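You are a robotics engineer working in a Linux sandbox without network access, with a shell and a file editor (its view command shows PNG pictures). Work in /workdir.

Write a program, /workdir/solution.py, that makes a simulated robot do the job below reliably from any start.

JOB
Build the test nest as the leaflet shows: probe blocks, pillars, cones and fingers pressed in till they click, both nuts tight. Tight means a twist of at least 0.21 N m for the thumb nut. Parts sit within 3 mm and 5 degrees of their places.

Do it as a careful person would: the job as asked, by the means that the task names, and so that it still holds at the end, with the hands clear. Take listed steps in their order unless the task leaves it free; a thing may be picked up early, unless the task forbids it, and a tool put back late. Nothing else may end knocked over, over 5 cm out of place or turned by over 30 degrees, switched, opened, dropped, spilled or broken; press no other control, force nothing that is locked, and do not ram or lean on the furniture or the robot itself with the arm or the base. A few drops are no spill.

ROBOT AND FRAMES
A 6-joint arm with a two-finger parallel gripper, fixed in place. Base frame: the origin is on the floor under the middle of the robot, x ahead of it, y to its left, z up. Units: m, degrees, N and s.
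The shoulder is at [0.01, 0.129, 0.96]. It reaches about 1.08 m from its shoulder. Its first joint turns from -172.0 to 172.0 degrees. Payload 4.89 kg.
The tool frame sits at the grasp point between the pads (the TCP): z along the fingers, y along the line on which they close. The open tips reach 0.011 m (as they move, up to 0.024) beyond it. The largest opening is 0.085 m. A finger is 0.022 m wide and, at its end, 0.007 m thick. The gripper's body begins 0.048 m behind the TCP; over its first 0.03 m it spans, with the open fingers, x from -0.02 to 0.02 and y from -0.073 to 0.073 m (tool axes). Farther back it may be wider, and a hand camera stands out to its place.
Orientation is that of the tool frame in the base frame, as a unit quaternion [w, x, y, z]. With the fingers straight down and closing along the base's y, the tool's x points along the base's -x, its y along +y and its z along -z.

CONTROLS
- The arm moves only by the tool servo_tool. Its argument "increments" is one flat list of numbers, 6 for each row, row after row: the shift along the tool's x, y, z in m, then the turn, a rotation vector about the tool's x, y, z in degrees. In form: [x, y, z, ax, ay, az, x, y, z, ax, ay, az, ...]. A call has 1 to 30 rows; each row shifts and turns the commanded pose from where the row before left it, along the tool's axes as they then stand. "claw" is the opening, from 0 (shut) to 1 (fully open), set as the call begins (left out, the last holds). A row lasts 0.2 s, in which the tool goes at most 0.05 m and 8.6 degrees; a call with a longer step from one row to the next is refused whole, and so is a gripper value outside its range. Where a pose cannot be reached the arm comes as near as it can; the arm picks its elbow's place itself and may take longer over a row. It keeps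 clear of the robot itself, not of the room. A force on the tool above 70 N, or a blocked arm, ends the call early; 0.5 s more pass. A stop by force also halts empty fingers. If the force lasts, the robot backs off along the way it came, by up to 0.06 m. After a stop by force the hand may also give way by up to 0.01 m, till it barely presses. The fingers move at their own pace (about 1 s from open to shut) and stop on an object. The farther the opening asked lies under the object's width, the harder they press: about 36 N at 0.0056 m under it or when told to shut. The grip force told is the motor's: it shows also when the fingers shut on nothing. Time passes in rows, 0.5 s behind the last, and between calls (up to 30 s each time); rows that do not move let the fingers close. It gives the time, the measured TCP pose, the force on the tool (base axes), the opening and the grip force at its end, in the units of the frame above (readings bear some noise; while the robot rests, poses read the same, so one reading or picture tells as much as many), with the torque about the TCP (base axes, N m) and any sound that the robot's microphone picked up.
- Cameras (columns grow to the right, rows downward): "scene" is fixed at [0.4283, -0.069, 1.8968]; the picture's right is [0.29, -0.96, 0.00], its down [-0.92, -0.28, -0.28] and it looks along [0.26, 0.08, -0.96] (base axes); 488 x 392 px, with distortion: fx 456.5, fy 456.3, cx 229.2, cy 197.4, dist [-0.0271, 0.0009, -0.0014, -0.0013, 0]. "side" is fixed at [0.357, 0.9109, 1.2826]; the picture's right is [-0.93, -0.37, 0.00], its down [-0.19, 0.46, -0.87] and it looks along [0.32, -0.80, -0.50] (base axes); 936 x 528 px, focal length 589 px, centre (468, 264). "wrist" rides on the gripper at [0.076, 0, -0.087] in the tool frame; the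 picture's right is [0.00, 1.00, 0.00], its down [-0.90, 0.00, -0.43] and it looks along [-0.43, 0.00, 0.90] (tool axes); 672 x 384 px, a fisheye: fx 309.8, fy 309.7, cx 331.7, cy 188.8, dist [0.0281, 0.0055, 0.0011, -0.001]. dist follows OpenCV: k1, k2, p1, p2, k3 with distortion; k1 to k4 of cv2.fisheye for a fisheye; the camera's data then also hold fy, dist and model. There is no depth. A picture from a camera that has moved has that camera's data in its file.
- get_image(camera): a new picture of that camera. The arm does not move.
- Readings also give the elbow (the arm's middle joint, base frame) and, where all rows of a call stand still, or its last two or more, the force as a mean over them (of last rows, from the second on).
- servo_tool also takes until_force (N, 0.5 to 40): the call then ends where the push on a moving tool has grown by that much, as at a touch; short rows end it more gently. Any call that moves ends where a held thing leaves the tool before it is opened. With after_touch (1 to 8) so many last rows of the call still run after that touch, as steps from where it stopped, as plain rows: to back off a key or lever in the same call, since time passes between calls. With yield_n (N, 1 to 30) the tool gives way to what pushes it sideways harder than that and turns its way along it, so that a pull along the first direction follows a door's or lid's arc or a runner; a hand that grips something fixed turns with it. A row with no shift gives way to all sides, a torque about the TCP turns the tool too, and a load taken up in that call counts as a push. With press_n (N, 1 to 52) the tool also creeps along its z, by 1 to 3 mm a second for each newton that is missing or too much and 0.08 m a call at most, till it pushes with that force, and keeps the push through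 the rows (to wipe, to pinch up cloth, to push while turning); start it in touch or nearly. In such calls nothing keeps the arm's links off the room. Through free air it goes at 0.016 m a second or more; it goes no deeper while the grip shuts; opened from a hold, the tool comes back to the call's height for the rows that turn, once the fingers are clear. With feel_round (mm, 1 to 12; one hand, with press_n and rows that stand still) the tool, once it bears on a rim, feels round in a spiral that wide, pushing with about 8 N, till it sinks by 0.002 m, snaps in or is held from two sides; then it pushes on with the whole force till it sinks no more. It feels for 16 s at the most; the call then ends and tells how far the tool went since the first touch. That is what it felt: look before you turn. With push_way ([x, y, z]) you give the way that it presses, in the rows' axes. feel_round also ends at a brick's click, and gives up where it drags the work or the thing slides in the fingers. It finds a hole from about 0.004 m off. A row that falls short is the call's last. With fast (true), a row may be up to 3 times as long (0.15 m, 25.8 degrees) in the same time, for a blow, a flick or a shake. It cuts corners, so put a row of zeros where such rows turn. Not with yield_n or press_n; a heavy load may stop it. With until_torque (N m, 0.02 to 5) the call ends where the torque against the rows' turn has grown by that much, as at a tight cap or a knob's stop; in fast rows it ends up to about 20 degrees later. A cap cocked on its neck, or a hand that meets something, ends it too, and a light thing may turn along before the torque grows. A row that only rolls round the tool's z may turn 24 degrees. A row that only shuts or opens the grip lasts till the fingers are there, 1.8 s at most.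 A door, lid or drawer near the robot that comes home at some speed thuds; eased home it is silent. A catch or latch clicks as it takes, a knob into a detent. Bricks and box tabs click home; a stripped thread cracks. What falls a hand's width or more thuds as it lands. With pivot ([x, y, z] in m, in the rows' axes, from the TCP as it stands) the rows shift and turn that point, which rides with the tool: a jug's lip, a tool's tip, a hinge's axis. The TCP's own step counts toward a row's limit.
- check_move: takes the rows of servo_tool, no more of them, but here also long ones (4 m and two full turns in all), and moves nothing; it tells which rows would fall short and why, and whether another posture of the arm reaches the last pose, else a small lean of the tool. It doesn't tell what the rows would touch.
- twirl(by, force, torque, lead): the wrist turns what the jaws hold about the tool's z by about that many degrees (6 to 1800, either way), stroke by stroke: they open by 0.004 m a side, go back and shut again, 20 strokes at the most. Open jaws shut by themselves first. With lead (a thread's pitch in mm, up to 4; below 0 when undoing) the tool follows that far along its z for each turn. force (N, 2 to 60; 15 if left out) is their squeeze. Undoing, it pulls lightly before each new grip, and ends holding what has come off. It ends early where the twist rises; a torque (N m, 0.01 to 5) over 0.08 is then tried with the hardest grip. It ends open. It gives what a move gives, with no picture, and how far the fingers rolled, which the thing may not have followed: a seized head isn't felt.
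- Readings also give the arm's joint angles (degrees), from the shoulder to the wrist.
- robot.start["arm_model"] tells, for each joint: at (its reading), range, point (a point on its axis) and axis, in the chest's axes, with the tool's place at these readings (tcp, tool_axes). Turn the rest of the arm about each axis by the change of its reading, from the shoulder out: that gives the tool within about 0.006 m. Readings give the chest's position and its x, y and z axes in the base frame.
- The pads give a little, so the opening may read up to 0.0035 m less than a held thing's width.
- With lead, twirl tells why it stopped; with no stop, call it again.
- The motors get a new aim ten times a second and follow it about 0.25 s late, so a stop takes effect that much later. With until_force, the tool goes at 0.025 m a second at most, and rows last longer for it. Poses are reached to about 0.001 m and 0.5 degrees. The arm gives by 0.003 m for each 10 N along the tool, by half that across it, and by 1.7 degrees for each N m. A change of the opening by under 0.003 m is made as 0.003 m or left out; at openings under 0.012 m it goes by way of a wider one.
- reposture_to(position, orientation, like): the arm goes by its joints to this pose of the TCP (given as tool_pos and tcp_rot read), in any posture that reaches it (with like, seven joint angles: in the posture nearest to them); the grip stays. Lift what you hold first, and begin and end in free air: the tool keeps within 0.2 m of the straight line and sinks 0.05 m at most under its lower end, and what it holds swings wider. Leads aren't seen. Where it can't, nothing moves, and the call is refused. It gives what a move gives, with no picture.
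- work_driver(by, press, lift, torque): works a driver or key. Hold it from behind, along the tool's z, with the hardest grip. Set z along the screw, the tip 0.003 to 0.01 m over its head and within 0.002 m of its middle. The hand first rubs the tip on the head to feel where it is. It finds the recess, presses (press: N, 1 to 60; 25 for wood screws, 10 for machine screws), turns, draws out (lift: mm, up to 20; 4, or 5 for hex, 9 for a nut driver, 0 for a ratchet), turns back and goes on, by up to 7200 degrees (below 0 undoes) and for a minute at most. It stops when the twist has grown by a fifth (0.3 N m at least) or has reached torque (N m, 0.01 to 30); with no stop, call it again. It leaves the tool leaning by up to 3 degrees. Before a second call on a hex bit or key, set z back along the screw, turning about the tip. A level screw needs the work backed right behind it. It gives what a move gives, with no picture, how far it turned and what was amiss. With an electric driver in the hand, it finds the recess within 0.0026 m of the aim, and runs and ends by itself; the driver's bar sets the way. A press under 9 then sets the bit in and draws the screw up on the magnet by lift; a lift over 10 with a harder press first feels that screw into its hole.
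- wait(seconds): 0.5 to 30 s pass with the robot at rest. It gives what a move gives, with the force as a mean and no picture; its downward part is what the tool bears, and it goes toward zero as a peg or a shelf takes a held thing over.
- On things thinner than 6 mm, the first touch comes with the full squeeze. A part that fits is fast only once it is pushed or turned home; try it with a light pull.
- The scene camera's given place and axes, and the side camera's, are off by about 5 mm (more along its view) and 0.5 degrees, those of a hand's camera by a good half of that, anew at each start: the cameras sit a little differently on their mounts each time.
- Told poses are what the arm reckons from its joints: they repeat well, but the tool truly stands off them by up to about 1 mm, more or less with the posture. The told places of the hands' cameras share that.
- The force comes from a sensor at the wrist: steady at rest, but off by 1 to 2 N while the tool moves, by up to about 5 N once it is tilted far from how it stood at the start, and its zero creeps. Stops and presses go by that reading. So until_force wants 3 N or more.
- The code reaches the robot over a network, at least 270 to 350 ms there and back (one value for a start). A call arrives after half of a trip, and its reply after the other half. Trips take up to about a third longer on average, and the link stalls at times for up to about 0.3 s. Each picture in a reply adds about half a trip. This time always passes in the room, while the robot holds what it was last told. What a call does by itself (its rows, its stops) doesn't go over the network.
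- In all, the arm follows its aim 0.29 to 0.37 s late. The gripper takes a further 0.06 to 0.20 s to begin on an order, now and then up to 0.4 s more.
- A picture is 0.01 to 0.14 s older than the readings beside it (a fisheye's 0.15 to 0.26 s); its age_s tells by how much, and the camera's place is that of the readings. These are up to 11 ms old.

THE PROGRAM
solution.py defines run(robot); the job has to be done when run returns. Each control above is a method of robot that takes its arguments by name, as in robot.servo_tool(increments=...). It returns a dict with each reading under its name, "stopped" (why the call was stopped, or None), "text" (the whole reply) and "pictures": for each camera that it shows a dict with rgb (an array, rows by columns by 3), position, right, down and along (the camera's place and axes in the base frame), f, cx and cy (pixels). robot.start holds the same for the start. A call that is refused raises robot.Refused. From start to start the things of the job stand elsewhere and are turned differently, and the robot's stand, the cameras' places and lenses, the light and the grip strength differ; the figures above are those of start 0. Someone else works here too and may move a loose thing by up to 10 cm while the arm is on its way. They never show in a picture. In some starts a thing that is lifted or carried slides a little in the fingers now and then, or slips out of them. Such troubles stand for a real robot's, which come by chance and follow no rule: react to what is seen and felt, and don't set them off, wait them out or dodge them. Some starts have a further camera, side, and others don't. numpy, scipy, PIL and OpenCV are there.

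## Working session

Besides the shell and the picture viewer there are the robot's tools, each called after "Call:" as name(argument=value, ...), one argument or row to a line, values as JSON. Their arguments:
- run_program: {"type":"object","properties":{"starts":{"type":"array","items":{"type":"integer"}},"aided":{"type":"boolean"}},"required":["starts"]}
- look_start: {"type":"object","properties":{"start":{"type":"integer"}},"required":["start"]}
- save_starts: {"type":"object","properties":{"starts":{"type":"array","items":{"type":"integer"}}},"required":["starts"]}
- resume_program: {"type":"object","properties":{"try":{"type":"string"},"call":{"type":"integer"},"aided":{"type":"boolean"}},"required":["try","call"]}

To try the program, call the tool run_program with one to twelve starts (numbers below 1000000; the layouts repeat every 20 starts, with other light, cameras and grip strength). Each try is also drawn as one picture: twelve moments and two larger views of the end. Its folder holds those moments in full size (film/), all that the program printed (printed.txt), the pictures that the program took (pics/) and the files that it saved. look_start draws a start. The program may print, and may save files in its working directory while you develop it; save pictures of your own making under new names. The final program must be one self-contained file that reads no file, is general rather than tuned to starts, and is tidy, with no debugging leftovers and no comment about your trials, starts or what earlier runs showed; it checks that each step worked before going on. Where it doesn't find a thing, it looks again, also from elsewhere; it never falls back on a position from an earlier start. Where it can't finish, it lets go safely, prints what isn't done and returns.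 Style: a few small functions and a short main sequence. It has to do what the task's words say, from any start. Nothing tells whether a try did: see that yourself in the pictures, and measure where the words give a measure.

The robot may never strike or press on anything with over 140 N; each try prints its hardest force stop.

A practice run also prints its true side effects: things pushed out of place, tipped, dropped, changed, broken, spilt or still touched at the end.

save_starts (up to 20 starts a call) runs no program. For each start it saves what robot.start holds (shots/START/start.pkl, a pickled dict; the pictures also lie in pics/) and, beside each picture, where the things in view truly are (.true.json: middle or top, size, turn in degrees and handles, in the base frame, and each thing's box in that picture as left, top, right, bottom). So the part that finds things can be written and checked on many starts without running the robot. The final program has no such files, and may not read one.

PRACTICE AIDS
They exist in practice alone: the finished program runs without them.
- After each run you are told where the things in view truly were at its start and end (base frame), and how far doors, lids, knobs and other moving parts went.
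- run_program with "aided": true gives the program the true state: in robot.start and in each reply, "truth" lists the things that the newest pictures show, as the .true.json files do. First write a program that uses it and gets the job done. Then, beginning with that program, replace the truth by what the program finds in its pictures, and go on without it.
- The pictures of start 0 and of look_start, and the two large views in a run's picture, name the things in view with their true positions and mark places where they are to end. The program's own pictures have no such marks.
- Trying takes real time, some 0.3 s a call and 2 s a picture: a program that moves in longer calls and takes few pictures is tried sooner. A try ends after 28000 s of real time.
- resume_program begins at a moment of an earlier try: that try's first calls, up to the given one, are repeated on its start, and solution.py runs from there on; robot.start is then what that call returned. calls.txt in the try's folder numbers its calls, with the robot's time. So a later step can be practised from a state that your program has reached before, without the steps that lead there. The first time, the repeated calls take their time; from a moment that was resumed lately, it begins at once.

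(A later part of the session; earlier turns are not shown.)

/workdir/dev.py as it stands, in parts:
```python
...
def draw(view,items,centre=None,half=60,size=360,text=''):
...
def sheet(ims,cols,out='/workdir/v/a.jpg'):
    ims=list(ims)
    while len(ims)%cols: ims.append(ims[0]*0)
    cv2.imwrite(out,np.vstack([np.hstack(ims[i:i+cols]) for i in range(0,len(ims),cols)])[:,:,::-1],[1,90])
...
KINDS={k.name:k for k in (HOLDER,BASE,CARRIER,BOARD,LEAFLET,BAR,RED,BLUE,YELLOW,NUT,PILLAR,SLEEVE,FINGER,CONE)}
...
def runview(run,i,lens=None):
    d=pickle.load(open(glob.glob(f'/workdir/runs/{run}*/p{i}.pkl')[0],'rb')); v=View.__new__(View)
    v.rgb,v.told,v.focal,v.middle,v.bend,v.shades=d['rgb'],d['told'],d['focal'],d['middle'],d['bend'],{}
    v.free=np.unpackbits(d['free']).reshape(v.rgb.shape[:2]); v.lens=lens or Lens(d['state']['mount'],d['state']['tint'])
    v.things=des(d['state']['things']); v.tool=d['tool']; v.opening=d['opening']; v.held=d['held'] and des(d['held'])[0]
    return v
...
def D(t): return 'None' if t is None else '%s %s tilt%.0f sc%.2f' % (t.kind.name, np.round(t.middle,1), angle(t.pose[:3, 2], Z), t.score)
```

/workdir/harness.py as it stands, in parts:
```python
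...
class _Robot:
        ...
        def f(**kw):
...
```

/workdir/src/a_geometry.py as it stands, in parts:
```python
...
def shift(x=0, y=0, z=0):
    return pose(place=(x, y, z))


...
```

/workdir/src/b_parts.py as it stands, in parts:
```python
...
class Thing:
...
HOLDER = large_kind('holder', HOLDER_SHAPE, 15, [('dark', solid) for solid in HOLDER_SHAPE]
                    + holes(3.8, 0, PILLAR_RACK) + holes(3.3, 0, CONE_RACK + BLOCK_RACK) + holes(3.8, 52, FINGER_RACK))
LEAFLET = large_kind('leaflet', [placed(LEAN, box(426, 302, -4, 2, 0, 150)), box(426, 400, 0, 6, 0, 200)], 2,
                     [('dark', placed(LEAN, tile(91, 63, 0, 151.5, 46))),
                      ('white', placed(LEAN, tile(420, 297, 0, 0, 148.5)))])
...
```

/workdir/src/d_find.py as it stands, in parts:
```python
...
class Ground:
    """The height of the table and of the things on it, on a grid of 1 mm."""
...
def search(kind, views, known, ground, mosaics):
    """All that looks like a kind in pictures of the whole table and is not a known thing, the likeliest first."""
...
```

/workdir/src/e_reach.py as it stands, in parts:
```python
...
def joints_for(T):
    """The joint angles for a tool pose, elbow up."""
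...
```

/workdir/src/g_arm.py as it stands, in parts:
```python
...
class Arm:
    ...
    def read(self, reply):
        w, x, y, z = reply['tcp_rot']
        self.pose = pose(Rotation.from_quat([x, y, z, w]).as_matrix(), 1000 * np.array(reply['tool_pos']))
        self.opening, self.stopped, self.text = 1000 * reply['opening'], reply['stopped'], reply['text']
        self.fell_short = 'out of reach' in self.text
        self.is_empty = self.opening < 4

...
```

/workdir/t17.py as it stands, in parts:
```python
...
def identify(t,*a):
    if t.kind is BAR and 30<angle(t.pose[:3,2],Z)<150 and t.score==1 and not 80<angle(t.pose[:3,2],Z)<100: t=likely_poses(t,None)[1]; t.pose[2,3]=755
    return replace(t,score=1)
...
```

```bash
cd /workdir; cat > t28.py <<'EOF'
exec(open('dev.py').read())
import re
for n in sys.argv[1:]:
    txt=open(f'runs/015_start{n}/out.txt').read()
    for p in txt.split('\n  move ')[1:]:
        if not p.startswith('cone set_down') or 'up1.0' not in p[:60]: continue
        body=p.split('\n  inspect')[0]; m=re.search(r'aim p(\d+)',body)
        if not m: continue
        v=runview('015_start'+n,int(m.group(1))); H=[t for t in v.things if t.kind is HOLDER][0]
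        R=[(np.array(eval(a)),np.array(eval(b))) for a,b in re.findall(r'F(\[.*?\]) M(\[.*?\])',body)]
        F0,M0=R[-1]; k=int(np.argmax([f[2] for f,_ in R[4:]]))+4; F,M=R[k][0]-F0,R[k][1]-M0
        lever=1000*np.cross(F,M)/(F@F); T=v.tool
        print(n,m.group(1),'goal',re.search(r'goal (\[.*?\])',p).group(1),'zaxis in holder',(inv(H.pose)@T)[:3,2],'camup%.1f'%T[2,0],'Fz%.0f'%F[2],k,len(R),'lever(tool)',(lever@T[:3,:3]).round() if F[2]>5 else '','j',joints_for(T).round()[1:5], re.search(r'truth guide cone (\[.*?\] tilt \d+)',body).group(1) if 'truth guide' in body else '')
EOF
python t28.py 27 38 42 33 23 | sed 's/  */ /g'
```

```text
27 111 goal [ -25. -100. 0.] zaxis in holder [ 0.9 -0.26 -0.34] camup0.9 Fz7 8 14 lever(tool) [ 8. 17. -8.] j [ 57. 67. 60. 126.] [-0.7 0.5 -0.2] tilt 1
27 123 goal [ -25. -100. 0.] zaxis in holder [ 0.91 -0.26 -0.33] camup0.9 Fz23 6 13 lever(tool) [14. 1. 35.] j [ 56. 70. 60. 128.] [-0.7 0.9 -1.6] tilt 4
27 126 goal [ -25. -100. 0.] zaxis in holder [ 0.91 -0.25 -0.33] camup0.9 Fz20 6 14 lever(tool) [13. 2. 31.] j [ 56. 70. 61. 128.] [-1.3 -0. 0.8] tilt 1
27 132 goal [ -75. -100. 0.] zaxis in holder [ 0.67 -0.67 -0.33] camup0.9 Fz0 12 13 lever(tool) j [ 67. 47. 44. 106.] [ 15.3 -16.6 -21.9] tilt 90
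27 138 goal [ -75. -100. 0.] zaxis in holder [ 0.67 -0.66 -0.33] camup0.9 Fz8 8 14 lever(tool) [-15. -9. 26.] j [ 67. 46. 44. 106.] [-0.3 1.2 -0.9] tilt 4
38 85 goal [ -25. -100. -0.] zaxis in holder [ 0.9 -0.26 -0.34] camup0.9 Fz2 8 15 lever(tool) j [ 64. 53. 50. 118.] [0.9 1.2 0.7] tilt 1
38 90 goal [ -25. -100. -0.] zaxis in holder [ 0.91 -0.25 -0.34] camup0.9 Fz12 8 14 lever(tool) [ 5. -17. -0.] j [ 64. 54. 51. 119.] [-0.3 0.2 0.6] tilt 0
38 101 goal [ -75. -100. 0.] zaxis in holder [ 0.94 -0.01 -0.34] camup0.9 Fz9 9 15 lever(tool) [-4. 6. 2.] j [ 64. 54. 53. 127.] [ 6.9 -42.2 -14.2] tilt 0
38 106 goal [ -75. -100. 0.] zaxis in holder [ 0.66 -0.67 -0.33] camup0.9 Fz21 6 14 lever(tool) [ 10. -14. 10.] j [74. 32. 36. 97.] [-0.5 0.2 0.4] tilt 1
38 116 goal [ -75. -100. 0.] zaxis in holder [ 0.94 -0. -0.34] camup0.9 Fz25 7 14 lever(tool) [ 8. -3. 13.] j [ 62. 57. 55. 129.] [ -1.5 1.1 -25.5] tilt 1
38 150 goal [ -75. -100. 0.] zaxis in holder [ 0.91 -0.24 -0.35] camup0.9 Fz2 7 13 lever(tool) j [ 67. 48. 48. 119.] [ 9.9 -41.6 -13.5] tilt 0
38 199 goal [ -75. -100. 0.] zaxis in holder [ 0.91 -0.23 -0.34] camup0.9 Fz5 10 15 lever(tool) [-14. -15. -12.] j [ 67. 48. 47. 120.] [ 11.1 -41.5 -14.2] tilt 0
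38 202 goal [ 25. -100. -0.] zaxis in holder [-0.94 0.01 -0.34] camup0.9 Fz1 7 14 lever(tool) j [ 35. 137. 145. 23.] [ -4.9 48.3 -20.8] tilt 0
42 94 goal [ -25. -100. 0.] zaxis in holder [ 0.94 -0.05 -0.34] camup0.9 Fz4 8 15 lever(tool) j [ 62. 59. 62. 139.] [-0.2 0.3 0.5] tilt 2
42 99 goal [ -25. -100. 0.] zaxis in holder [ 0.94 0.01 -0.34] camup0.9 Fz10 8 14 lever(tool) [-10. -1. -8.] j [ 60. 63. 66. 141.] [-0.1 -0.1 0.7] tilt 0
42 102 goal [ -25. -100. 0.] zaxis in holder [ 0.94 0.03 -0.34] camup0.9 Fz26 6 14 lever(tool) [4. 2. 5.] j [ 59. 65. 68. 142.] [-0.4 0.1 0.5] tilt 1
42 109 goal [ -25. -100. 0.] zaxis in holder [ 0.92 -0.23 -0.33] camup0.9 Fz36 6 14 lever(tool) [ 4. 0. 11.] j [ 66. 49. 51. 132.] [-0.2 0.3 -0.6] tilt 1
42 115 goal [ -25. -100. 0.] zaxis in holder [ 0.89 -0.31 -0.34] camup0.9 Fz6 8 14 lever(tool) [-25. -12. -37.] j [ 68. 45. 49. 129.] [0.3 0. 0.8] tilt 0
42 137 goal [ -25. -100. -0.] zaxis in holder [ 0.94 -0.03 -0.33] camup0.9 Fz18 5 14 lever(tool) [3. 6. 7.] j [ 59. 64. 65. 141.] [0.3 0. 1.1] tilt 2
42 153 goal [ -75. -100. 0.] zaxis in holder [ 0.94 0.03 -0.35] camup0.9 Fz4 7 14 lever(tool) j [ 62. 58. 64. 141.] [0.2 0.8 1.2] tilt 0
42 189 goal [ -75. -100. 0.] zaxis in holder [ 0.94 -0.01 -0.34] camup0.9 Fz12 9 15 lever(tool) [-8. 1. -8.] j [ 64. 55. 60. 139.] [-0.7 0.7 0.8] tilt 3
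42 316 goal [ -25. -100. -0.] zaxis in holder [ 0.92 -0.2 -0.34] camup0.9 Fz4 7 14 lever(tool) j [ 62. 58. 59. 135.] [0.1 1.2 0.5] tilt 0
33 104 goal [ -25. -100. 0.] zaxis in holder [ 0.9 -0.28 -0.34] camup0.9 Fz3 7 13 lever(tool) j [ 56. 70. 63. 131.] [-0.4 0.2 -0.2] tilt 0
33 139 goal [ -75. -100. 0.] zaxis in holder [ 0.81 -0.48 -0.34] camup0.9 Fz7 8 13 lever(tool) [ -6. 32. -38.] j [ 65. 52. 50. 119.] [-0.8 -0.8 0.7] tilt 1
33 195 goal [ -75. -100. 0.] zaxis in holder [ 0.81 -0.48 -0.34] camup0.9 Fz7 9 14 lever(tool) [-22. 47. -47.] j [ 65. 52. 50. 119.] [ 186.3 -298.6 18.3] tilt 0
23 104 goal [ -25. -100. 0.] zaxis in holder [ 0.9 0.26 -0.34] camup0.9 Fz1 7 13 lever(tool) j [ 61. 63. 73. 148.] [-50.6 6.6 -36.5] tilt 90
23 113 goal [ -25. -100. 0.] zaxis in holder [ 0.89 0.29 -0.34] camup0.9 Fz2 7 13 lever(tool) j [ 60. 65. 77. 149.] [ 0.1 -0.2 -0.6] tilt 0
23 119 goal [ -25. -100. 0.] zaxis in holder [ 0.9 0.26 -0.34] camup0.9 Fz5 8 13 lever(tool) j [ 61. 63. 73. 148.] [ 0.6 -0.5 -0.8] tilt 1
23 128 goal [ -25. -100. 0.] zaxis in holder [ 0.91 0.23 -0.34] camup0.9 Fz4 7 13 lever(tool) j [ 62. 60. 70. 146.] [-0.2 1. 0.8] tilt 1/workdir/t28.py:12: RuntimeWarning: invalid value encountered in divide
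  lever=1000*np.cross(F,M)/(F@F); T=v.tool
```

```bash
cd /workdir; cat > t29.py <<'EOF'
"""t29.py RUN:pic ... : redo the inspection that ended with that picture"""
exec(open('dev.py').read())
import re
ims=[]; half=40
for a in sys.argv[1:]:
    if a[0]=='h': half=int(a[1:]); continue
    run,i=a.split(':'); i=int(i); V=[runview(run,i-1)]; V.append(runview(run,i,V[0].lens)); K=V[1].things
    l=re.search(rf'inspect p{i} ([a-z ]+) \[(.*?)\]',open(glob.glob(f'runs/{run}*/out.txt')[0]).read()); c=np.array(l.group(2).split(),float); kind=KINDS[l.group(1)]
    t=min([t for t in K if t.kind is kind]+[Thing(kind,kind.stances[0].marks,shift(*c+.5)@kind.stances[0].rest@shift(*-kind.middle))],key=lambda t:norm(t.middle-c))
    tops=Ground([k for k in K if k.kind.large and k.kind is not LEAFLET and k is not t]); f=identify(t,V,tops,9); print(a,D(t),'->',D(f))
    ims+=[draw(v,[(f.marks,f.pose)]*k,c,half,300,a[-8:]) for k,v in ((0,V[0]),(1,V[0]),(1,V[1]))]
sheet(ims,6)
EOF
python t29.py 015_start27:113 015_start38:87 015_start42:96 015_start42:101 015_start20:124 015_start38:103
```

```text
015_start27:113 cone [504.4 284.  765. ] tilt0 sc1.00 -> cone [503.  274.2 764.9] tilt180 sc0.00
015_start38:87 cone [456.6 385.1 765. ] tilt0 sc1.00 -> cone [454.1 378.2 764.7] tilt180 sc0.00
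015_start42:96 cone [606.8 285.3 765. ] tilt0 sc1.00 -> cone [604.9 279.  764.8] tilt180 sc0.00
015_start42:101 cone [606.8 285.3 765. ] tilt0 sc1.00 -> cone [605.9 279.5 765. ] tilt180 sc0.00
015_start20:124 cone [607.  430.9 765. ] tilt0 sc1.00 -> cone [604.6 426.  764.8] tilt180 sc0.00
015_start38:103 cone [451.3 428.3 765. ] tilt0 sc1.00 -> cone [449.9 422.  764.8] tilt180 sc0.00
```

View /workdir/v/a.jpg

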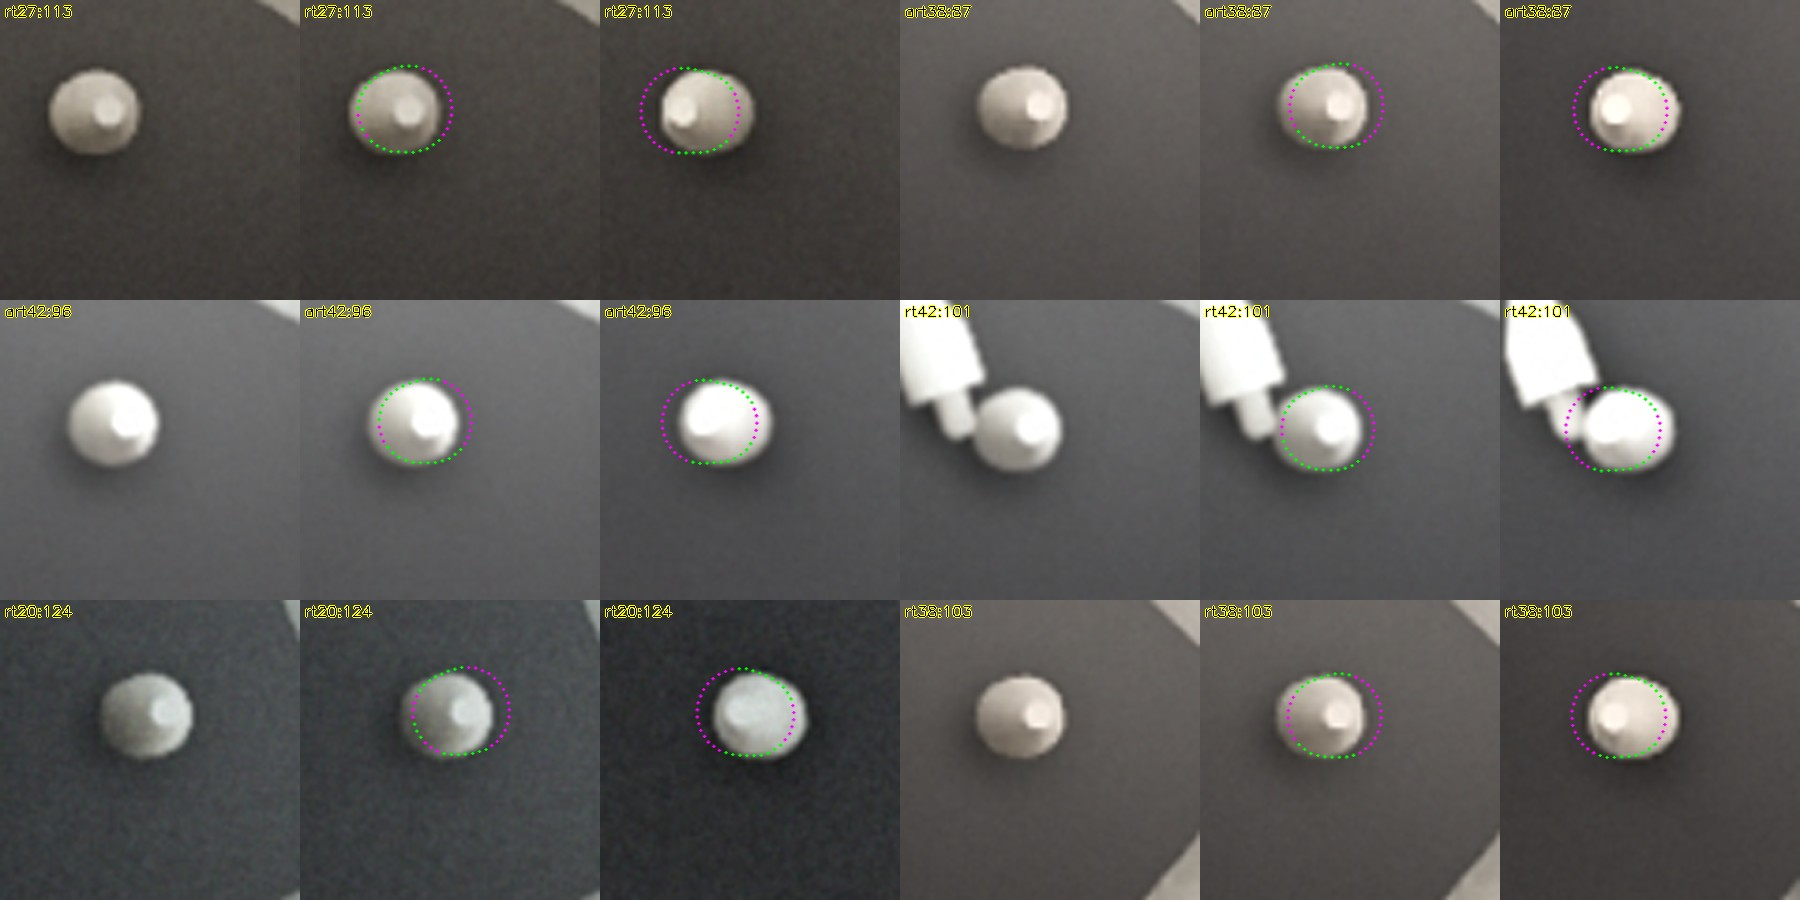

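```bash
cd /workdir; wc -l src/*.py; ls; cat build.py; cat harness.py
```

```text
   86 src/a_geometry.py
   41 src/b_hand.py
  120 src/b_parts.py
  214 src/c_vision.py
  243 src/d_find.py
  106 src/e_reach.py
  124 src/f_grasp.py
   66 src/g_arm.py
  178 src/h_cell.py
  265 src/i_handle.py
   74 src/z_main.py
 1517 total
an.py
ba.py
build.py
cam.py
close.py
data
dev.py
e1.py
extra.py
harness.py
lg.py
lib0.py
mont.py
mos.py
mv.py
o1.txt
o2.txt
pics
runs
shots
show.py
shw.py
solution.py
src
start0
sub.py
t1.py
t10.py
t11.py
t12.py
t13.py
t14.py
t15.py
t16.py
t17.py
t18.py
t19.py
t2.py
t20.py
t21.py
t22.py
t23.py
t24.py
t25.py
t26.py
t27.py
t28.py
t29.py
t3.py
t4.py
t5.py
t6.py
t7.py
t8.py
t9.py
tools.py
v
"""build.py final | dev [to] | resume RUN STEP [to]"""
import sys,glob,base64,pickle
src=''.join(open(f).read() for f in sorted(glob.glob('/workdir/src/*.py')))
a=[x for x in sys.argv[1:] if x!='x']; EXTRA='x' in sys.argv
if a[0]!='final':
    state,fr=None,0
    if a[0]=='resume':
        raw=open(f'/workdir/runs/{a[1]}/state{a[2]}.pkl','rb').read(); state=base64.b64encode(raw).decode(); fr=int(a[2]); print('call',pickle.loads(raw)[1]); a=a[2:]
    src+=f'\n_STATE,_FROM,_TO={state!r},{fr},{int(a[1]) if len(a)>1 else 99}\n'+(open('/workdir/extra.py').read() if EXTRA else '')+open('/workdir/harness.py').read()
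compile(src,'s','exec'); open('/workdir/solution.py','w').write(src)


# ================= dev harness
import sys, pickle, time, base64, traceback
np.set_printoptions(precision=1, suppress=True, linewidth=200)
_KINDS = {k.name: k for k in LARGE_KINDS + SMALL_KINDS}
_S = dict(calls=0, pics=0, t=0, step=-1)
_STD = ('t','tool_pos','tcp_rot','wrist_force','ft_torque','opening','grip_force','joint angles','elbow','chest position','chest axes',"joints allow a turn about the tool's z of")
def _ser(ts): return [(t.kind.name, [s.marks is t.marks for s in t.kind.stances].index(True), t.pose, float(t.score), t.seated) for t in ts]
def _des(L): return [Thing(_KINDS[a], _KINDS[a].stances[i].marks, T, s, se) for a, i, T, s, se in L]
def _d(t): return 'None' if t is None else '%s %s tilt%.0f yaw%.0f sc%.2f' % (t.kind.name, t.middle, angle(t.pose[:3, 2], Z), np.degrees(np.arctan2(*t.pose[1::-1, 0 if is_upright(t) else 2])), t.score)
class _Robot:
    def __init__(s, r): s.r = r; s.start = r.start; s.Refused = r.Refused
    def __getattr__(s, name):
        def f(**kw):
            _S['calls'] += 1
            o = getattr(s.r, name)(**kw)
            if name == 'get_image':
                _S['pics'] += 1; _S['truth'] = o.get('truth'); return o
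            _S['t'] = o['t']
            extra = [l for l in o['text'].split('\n') if l.split(':')[0] not in _STD]
            k = {a: b for a, b in kw.items() if a not in ('increments', 'push_way')}
            if 'claw' in k: k['claw'] = round(k['claw'] * 85, 1)
            print('   %s c%d t%.0f n%d %s p%s F%s M%s o%.1f %s %s' % ('.' if not k and not extra else '-', _S['calls'], o['t'], len(kw.get('increments', ())) // 6, k or '', 1000 * np.array(o['tool_pos']), o['wrist_force'], o['ft_torque'], 1000 * o['opening'], o['stopped'] or '', ' | '.join(extra)))
            return o
        return f
def _wrap(owner, name, after):
    f = getattr(owner, name) if owner else globals()[name]
    def g(*a, **k):
        r = f(*a, **k); after(r, *a, **k); return r
    setattr(owner, name, g) if owner else globals().__setitem__(name, g)
_LOG = []
def _state(cell): return dict(things=_ser(cell.things), hints=_ser(cell.hints), clutter=np.float32(cell.clutter), mount=cell.lens.mount, tint=cell.lens.tint, misses=cell.misses)
def _pic(v, cell):
    v.n = _S['pics']; pickle.dump(dict(rgb=v.rgb, told=v.told, focal=v.focal, middle=v.middle, bend=v.bend, free=np.packbits(v.free), state={k: x for k, x in _state(cell).items() if k != 'clutter'}, held=_ser([cell.held]) if cell.held else None, tool=cell.arm.pose, opening=cell.arm.opening), open('p%d.pkl' % v.n, 'wb'))
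_wrap(Cell, 'picture', _pic)
_wrap(Cell, 'inspect', lambda r, cell, t: (print('  inspect p%d' % _S['pics'], _d(t), '->', _d(r)), pickle.dump(_ser([r] if r else []), open('r%d.pkl' % _S['pics'], 'wb'))))
_wrap(Cell, 'survey', lambda r, cell, *a: print('  survey p%d mount' % _S['pics'], between(np.eye(4), cell.lens.mount), *['\n    ' + _d(t) for t in cell.things], '\n    hints', [(t.kind.name, round(float(t.score), 2)) for t in cell.hints]))
_wrap(None, 'next_move', lambda m, *a: print('  move', m.thing.kind.name, m.finish.__name__, 'goal', m.goal[:3, 3], 'up%.1f' % m.goal[2, 2], 'rough' * m.grasp.rough, 'w%.0f worth%.2f short%.1f spread%d' % (m.grasp.width, m.grasp.worth, m.grasp.short, m.grasp.spread), 'pick tilt%.0f cam%.1f' % (angle((m.thing.pose @ m.grasp.hold)[:3, 2], -Z), (m.thing.pose @ m.grasp.hold)[2, 0]), 'slant%.0f' % angle((m.goal @ m.grasp.hold)[:3, 2], -Z), 'at', (m.thing.pose @ m.grasp.hold)[:3, 3]))
_aim = aim
_wrap(None, 'fit', lambda r, marks, T, views, *a, **k: _S.__setitem__('fit', (marks, T, r, views)))
def aim(cell, move, *a):
    T = _aim(cell, move, *a); m, A, B, V = _S['fit']
    print('  aim p%d held' % _S['pics'], between(A, B), 'sc%.2f>%.2f' % (agreement(m, A, V), agreement(m, B, V)), 'T', T[:3, 3])
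    _tr(replace(cell.held, pose=A))
    pickle.dump(_ser([replace(cell.held, pose=cell.arm.pose @ cell.held.pose), move.host]), open('r%d.pkl' % _S['pics'], 'wb'))
    return T
def _tr(t):
    if t is None or not _S.get('truth'): return
    P = placed(t.pose, np.concatenate(t.kind.solids)); c = (P.min(0) + P.max(0)) / 2
    L = [x for x in _S['truth'] if t.kind.name.split()[0] in x['name']]
    if L:
        x = min(L, key=lambda x: norm(1000 * np.array(x['centre']) - c)); print('  truth', x['name'], 1000 * np.array(x['centre']) - c, 'tilt', x.get('tilt'), 'size', x.get('size'))
_wrap(Cell, 'inspect', lambda r, *a: _tr(r))
_install = install
def install(cell, kind, *a):
    _S['step'] += 1
    if _S['step'] < _FROM: return
    print('STEP %d %s c%d t%.0f real%.0f cpu%.0f' % (_S['step'], kind.name, _S['calls'], _S['t'], time.time() - _S['t0'], time.process_time()))
    pickle.dump((_state(cell), _S['calls'], _S['pics']), open('state%d.pkl' % _S['step'], 'wb'))
    if _S['step'] >= _TO: raise KeyboardInterrupt
    return _install(cell, kind, *a)
if _STATE:
    _survey = Cell.survey
    def _load(cell, *a):
        st, _S['calls'], _ = pickle.loads(base64.b64decode(_STATE))
        cell.things, cell.hints, cell.clutter = _des(st['things']), _des(st['hints']), st['clutter']
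        cell.misses = st.get('misses', [])
        for k in FIXTURES: cell.one(k).seated = True
        cell.lens.mount, cell.lens.tint, cell.lens.calibrated = st['mount'], st['tint'], True
        Cell.survey = _survey
    Cell.survey = _load
_run = run
def run(robot):
    out = sys.stdout; sys.stdout = open('out.txt', 'w', buffering=1); _S['t0'] = time.time(); end = 'end'
    try:
        _run(_Robot(robot))
    except KeyboardInterrupt as e:
        end = str(e) or end
    except Exception as e:
        end = repr(e); isinstance(e, Setback) or traceback.print_exc(file=sys.stdout)
    if robot.start.get('truth'):
        o = robot.get_image(camera='wrist'); pickle.dump(o.get('truth'), open('endtruth.pkl', 'wb'))
    print('END step %d t%.0f real%.0f cpu%.0f %s' % (_S['step'], _S['t'], time.time() - _S['t0'], time.process_time(), end))
    sys.stdout = out; print('step', _S['step'], end)
```

```bash
cd /workdir; cat src/a_geometry.py src/b_hand.py src/b_parts.py
```

```text
"""Build the test nest: find each part with the hand camera, fit it, and check that it sits.

Lengths are in mm, angles in degrees, poses are 4 x 4 matrices in the robot's base frame.
"""
from contextlib import suppress
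from dataclasses import dataclass, field, replace
from functools import cache
from itertools import islice, product

import cv2
import numpy as np
from numpy.linalg import inv, norm
from scipy import ndimage
from scipy.spatial import ConvexHull
from scipy.spatial.transform import Rotation

X, Y, Z = np.eye(3)
TABLE = 740.0


# ------------------------------------------------------------------ geometry

def pose(rotation=np.eye(3), place=(0, 0, 0)):
    T = np.eye(4)
    T[:3, :3], T[:3, 3] = rotation, place
    return T


def shift(x=0, y=0, z=0):
    return pose(place=(x, y, z))


def turn(axis, angle):
    return twist(np.r_[0, 0, 0, axis * angle])


def twist(v):
    """The pose of a shift v[:3] and a rotation vector v[3:]."""
    return pose(cv2.Rodrigues(np.radians(np.asarray(v[3:], float)))[0], v[:3])


def between(A, B):
    """The shift and rotation vector that lead from A to B, along A's axes."""
    D = inv(A) @ B
    return np.r_[D[:3, 3], Rotation.from_matrix(D[:3, :3]).as_rotvec(degrees=True)]


def placed(T, points):
    return np.asarray(points, float) @ T[:3, :3].T + T[:3, 3]


def unit(v):
    return v / (norm(v, axis=-1, keepdims=True) + 1e-12)


def angle(a, b):
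    return np.degrees(np.arccos(np.clip(unit(a) @ unit(b), -1, 1)))


def aligned(T, own_axis, direction, about=(0, 0, 0)):
    """T turned the shortest way, about a point of its own, so that own_axis points in a direction."""
    now = T[:3, :3] @ own_axis
    R = turn(unit(np.cross(now, direction)), angle(now, direction))[:3, :3] @ T[:3, :3]
    return pose(R, placed(T, about) - R @ about)


def disc(r, z, x=0, y=0):
    a = np.linspace(0, 2 * np.pi, 20, endpoint=False)
    return np.c_[x + r * np.cos(a), y + r * np.sin(a), np.full(20, z)]


def rod(r, z0, z1, x=0, y=0):
    return np.r_[disc(r, z0, x, y), disc(r, z1, x, y)]


def tile(length, width, z, x=0, y=0):
    return np.array([(1, 1, 0), (-1, 1, 0), (-1, -1, 0), (1, -1, 0)]) * (length / 2, width / 2, 0) + (x, y, z)


def box(length, width, z0, z1, x=0, y=0):
    return np.r_[tile(length, width, z0, x, y), tile(length, width, z1, x, y)]


def bevelled(corners, bevel):
    inward = np.sign(corners.mean(axis=0) - corners) * bevel
    return np.concatenate([corners + inward * (1 - axis) for axis in (X, Y, Z)])


# ------------------------------------------------------------------ the hand's shape

CAMERA = pose(np.array([[0, 1, 0], [-0.903, 0, -0.4297], [-0.4297, 0, 0.903]]).T, (76, 0, -87))


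def tip(opening):
    """How far the finger tips reach beyond the TCP."""
    return np.sqrt(57.15 ** 2 - (opening / 2 - 6) ** 2) - 33.35


def finger_solids(opening):
    """Convex pieces of both fingers, in the tool frame."""
    inner, end = opening / 2, tip(opening)
    outer = 64 + 12 * opening / 85
    finger = [box(22, 6.5, end - 6, end, 0, inner + 3.25),
              box(22, 12, end - 38, end - 6, 0, inner + 6),
              np.r_[tile(36, 24, end - 41, 0, inner + 12), tile(36, outer - 12, -62, 0, outer / 2 + 6)]]
    return finger + [solid * (1, -1, 1) for solid in finger]


def surface(solids, step):
    """Points all over some convex pieces, about that far apart."""
    points = []
    for solid in solids:
        for a, b, c in solid[ConvexHull(solid).simplices]:
            n = int(max(norm(a - b), norm(b - c), norm(c - a)) / step) + 1
            i, j = np.nonzero(np.tri(n + 1))
            points.append(a + np.outer(i / n, b - a) + np.outer(j / n, c - b))
    points = np.concatenate(points)
    return np.concatenate([points[np.unique((points / step).round(), axis=0, return_index=True)[1]], *solids])


@cache
def hand_points(opening):
    """Points on the finger pads, on the links that carry them, and on the rest of the hand."""
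    fingers = finger_solids(opening)
    links = fingers[2::3] + [box(40, 128 + 24 * opening / 85, -80, -62), box(40, 60, -62, -48)]
    body = [rod(40, -200, -88), box(24, 44, -120, -83, -44), box(34, 30, -116, -80, 84), box(60, 24, -130, -105, 60)]
    return surface(fingers[:2] + fingers[3:5], 2), surface(links, 5), surface(body, 15)


# ------------------------------------------------------------------ the parts

@dataclass(eq=False)
class Stance:
    """A way to rest on a top at z = 0, and the marks that then show: (shade, convex shape), the plainest first."""
    rest: np.ndarray
    marks: list


@dataclass(eq=False)
class Kind:
    """A kind of thing. Its origin lies on the face that it sits on in the nest, z points up."""
    name: str
    solids: list                               # convex pieces, the body first
    stances: list
    count: int = 1
    large: bool = False
    spots: list = field(default_factory=list)  # (shade, points) that tell which way round it lies
    hold: tuple = ()                           # a plate's: place of the finger tips, turn of the hand, width, drop
    pegs: tuple = ()                           # where along x it has pegs

    @property
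    def top(self):
        return np.concatenate(self.solids)[:, 2].max()

    @property
    def peg_length(self):
        return -np.concatenate(self.solids)[:, 2].min()

    @property
    def middle(self):
        return (self.solids[0].min(axis=0) + self.solids[0].max(axis=0)) / 2


@dataclass(eq=False)
class Thing:
    kind: Kind
    marks: list
    pose: np.ndarray
    score: float = 1
    seated: bool = False

    @property
    def middle(self):
        return placed(self.pose, self.kind.middle)


def holes(radius, z, places):
    return [('hole', disc(radius, z, x, y)) for x, y in places]


def on_side(radius):
    return shift(z=radius) @ turn(X, 90)


def large_kind(name, solids, height, marks, hold=()):
    return Kind(name, solids, [Stance(shift(z=height), marks)], large=True, hold=hold)


def block_kind(name, shade, length, width, pitch):
    body, probes = box(length, width, 0, 21), box(length - 6, width - 6, 21, 31)
    pegs = (-pitch / 2, pitch / 2)
    row = np.linspace(5 - length / 2, length / 2 - 5, 12)
    rests = on_side(width / 2), shift(), shift(z=length / 2) @ turn(Y, 90)
    return Kind(name + ' block', [body, probes] + [rod(2.3, -10, 0, x) for x in pegs],
                [Stance(rest, [(shade, bevelled(body, 0.9))]) for rest in rests], pegs=pegs,
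                spots=[('olive', [(x, y, 26.5) for x in row]) for y in (4.5 - width / 2, width / 2 - 4.5)])


def pin_kind(name, shade, solids, radius, count):
    marks = [(shade, solid) for solid in solids]
    return Kind(name, solids, [Stance(on_side(radius), marks), Stance(shift(), marks)], count, pegs=(0,))


RODS = [(-97.6, 0), (97.6, 0)]
PILLAR_HOLES = [(-78, 58), (78, 58), (-78, -58), (78, -58)]
BLOCK_HOLES = [(-40, 28), (-40, 8), (26, 22), (42, 22), (-16, -28), (16, -28)]
CONE_HOLES = [(-40, 61.5), (-69, 30), (40, -61.5), (69, -30)]
FINGER_HOLES = [(-35, 0), (35, 0)]
PILLAR_RACK, CONE_RACK = ([(x, y) for x in (-75, -25, 25, 75)] for y in (-40, -100))
BLOCK_RACK = [(-75, 20), (-75, 40), (-21, 30), (11, 30), (62, 30), (78, 30)]
FINGER_RACK = [(-28, 105.5), (28, 105.5)]
KNOBS = [rod(9, 8, 30, 92, 50), rod(9, 8, 30, -92, -50)]
WINDOWS = [tile(43.5, 15, 8, 0, -28), tile(17.5, 29.5, 8, -40, 18), tile(29, 21, 8, 34, 22)]
HOLDER_SHAPE = [box(220, 260, -15, 0), box(100, 30, 0, 52, 0, 105.5)]
LEAN = turn(X, 60)

BASE = large_kind('base', [box(230, 160, -21, 0)] + [rod(4, 0, 98, *p) for p in RODS], 21,
                  [('dark', box(230, 160, -21, 0))] + holes(2.85, 0, PILLAR_HOLES) + holes(2.35, 0, BLOCK_HOLES))
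HOLDER = large_kind('holder', HOLDER_SHAPE, 15, [('dark', solid) for solid in HOLDER_SHAPE]
                    + holes(3.8, 0, PILLAR_RACK) + holes(3.3, 0, CONE_RACK + BLOCK_RACK) + holes(3.8, 52, FINGER_RACK))
LEAFLET = large_kind('leaflet', [placed(LEAN, box(426, 302, -4, 2, 0, 150)), box(426, 400, 0, 6, 0, 200)], 2,
                     [('dark', placed(LEAN, tile(91, 63, 0, 151.5, 46))),
                      ('white', placed(LEAN, tile(420, 297, 0, 0, 148.5)))])
CARRIER = large_kind('carrier plate', [box(220, 146, 0, 8)] + KNOBS, 16,
                     [('gold', tile(220, 146, 8))] + holes(4.2, 8, RODS) + holes(2.35, 8, CONE_HOLES)
                     + [('hole', knob) for knob in KNOBS] + [('pale', window) for window in WINDOWS],
                     ((0, -54.25, 1.5), 0, 37, 4.5))
BOARD = large_kind('board', [box(125, 110, 0, 1.6), box(26, 18, 0, 17, -11.3, 30), box(27, 20, 0, 15, -2.4, 11),
                             box(22, 15, 0, 13, 31, 41), box(112, 98, 0, 9)], 16,
                   [('green', np.r_[tile(125, 90, 1.6), tile(105, 110, 1.6)]), ('lime', box(22, 15, 2, 11, 31, 41)),
                    ('gold', box(9, 18, 2, 13, -11.3, 10.5)), ('gold', box(9, 18, 2, 13, 6.5, 12)),
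                    ('white', box(10, 25, 2, 8, -50.5, -19))], ((-2.4, 7, 4.6), 90, 26.5, 0))
BAR_TOP = [('olive', tile(226, 30, 12))] + holes(4.2, 12, RODS) + holes(2.9, 12, FINGER_HOLES)
BAR_EDGE = [('olive', box(226, 30, 0, 12))] + BAR_TOP[1:] + [(s, c * (1, -1, 0)) for s, c in BAR_TOP[1:]]
BAR = Kind('press bar', [box(226, 30, 0, 12)],
           [Stance(shift(z=16), BAR_TOP), Stance(shift(), BAR_TOP), Stance(on_side(15), BAR_EDGE)], large=True)
RED = block_kind('red', 'red', 32, 20, 20)
BLUE = block_kind('blue', 'blue', 46, 18, 32)
YELLOW = block_kind('yellow', 'gold', 32, 24, 16)
PILLAR = pin_kind('pillar', 'gold', [rod(7, 0, 25), np.r_[rod(2.75, -7, 0), disc(1.2, -9.4)]], 7, 4)
CONE = pin_kind('cone', 'white', [np.r_[rod(6, 0, 10), disc(2, 20)], np.r_[rod(2.4, -4.5, 0), disc(1, -6.6)]], 6, 4)
SLEEVE = Kind('sleeve', [rod(10, 0, 40)], [Stance(shift(), [('hole', disc(4.3, 40)), ('white', disc(10, 40))]),
                                           Stance(on_side(10), [('white', rod(10, 0, 40))])], 2)
NUT = Kind('thumb nut', [rod(15, 0, 12)], [Stance(shift(), [('orange', rod(15, 0, 12)), ('hole', disc(4.2, 12))])], 2)
FINGER_SHAPE = [rod(7.5, 0, 13), np.r_[rod(2.8, -42, 0), disc(1, -49.5)]]
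FINGER = Kind('finger', FINGER_SHAPE, [Stance(shift(), [('white', FINGER_SHAPE[0])]),
                                       Stance(shift(z=7.4) @ turn(X, 82.5), [('white', solid) for solid in FINGER_SHAPE])], 2, pegs=(0,))
```

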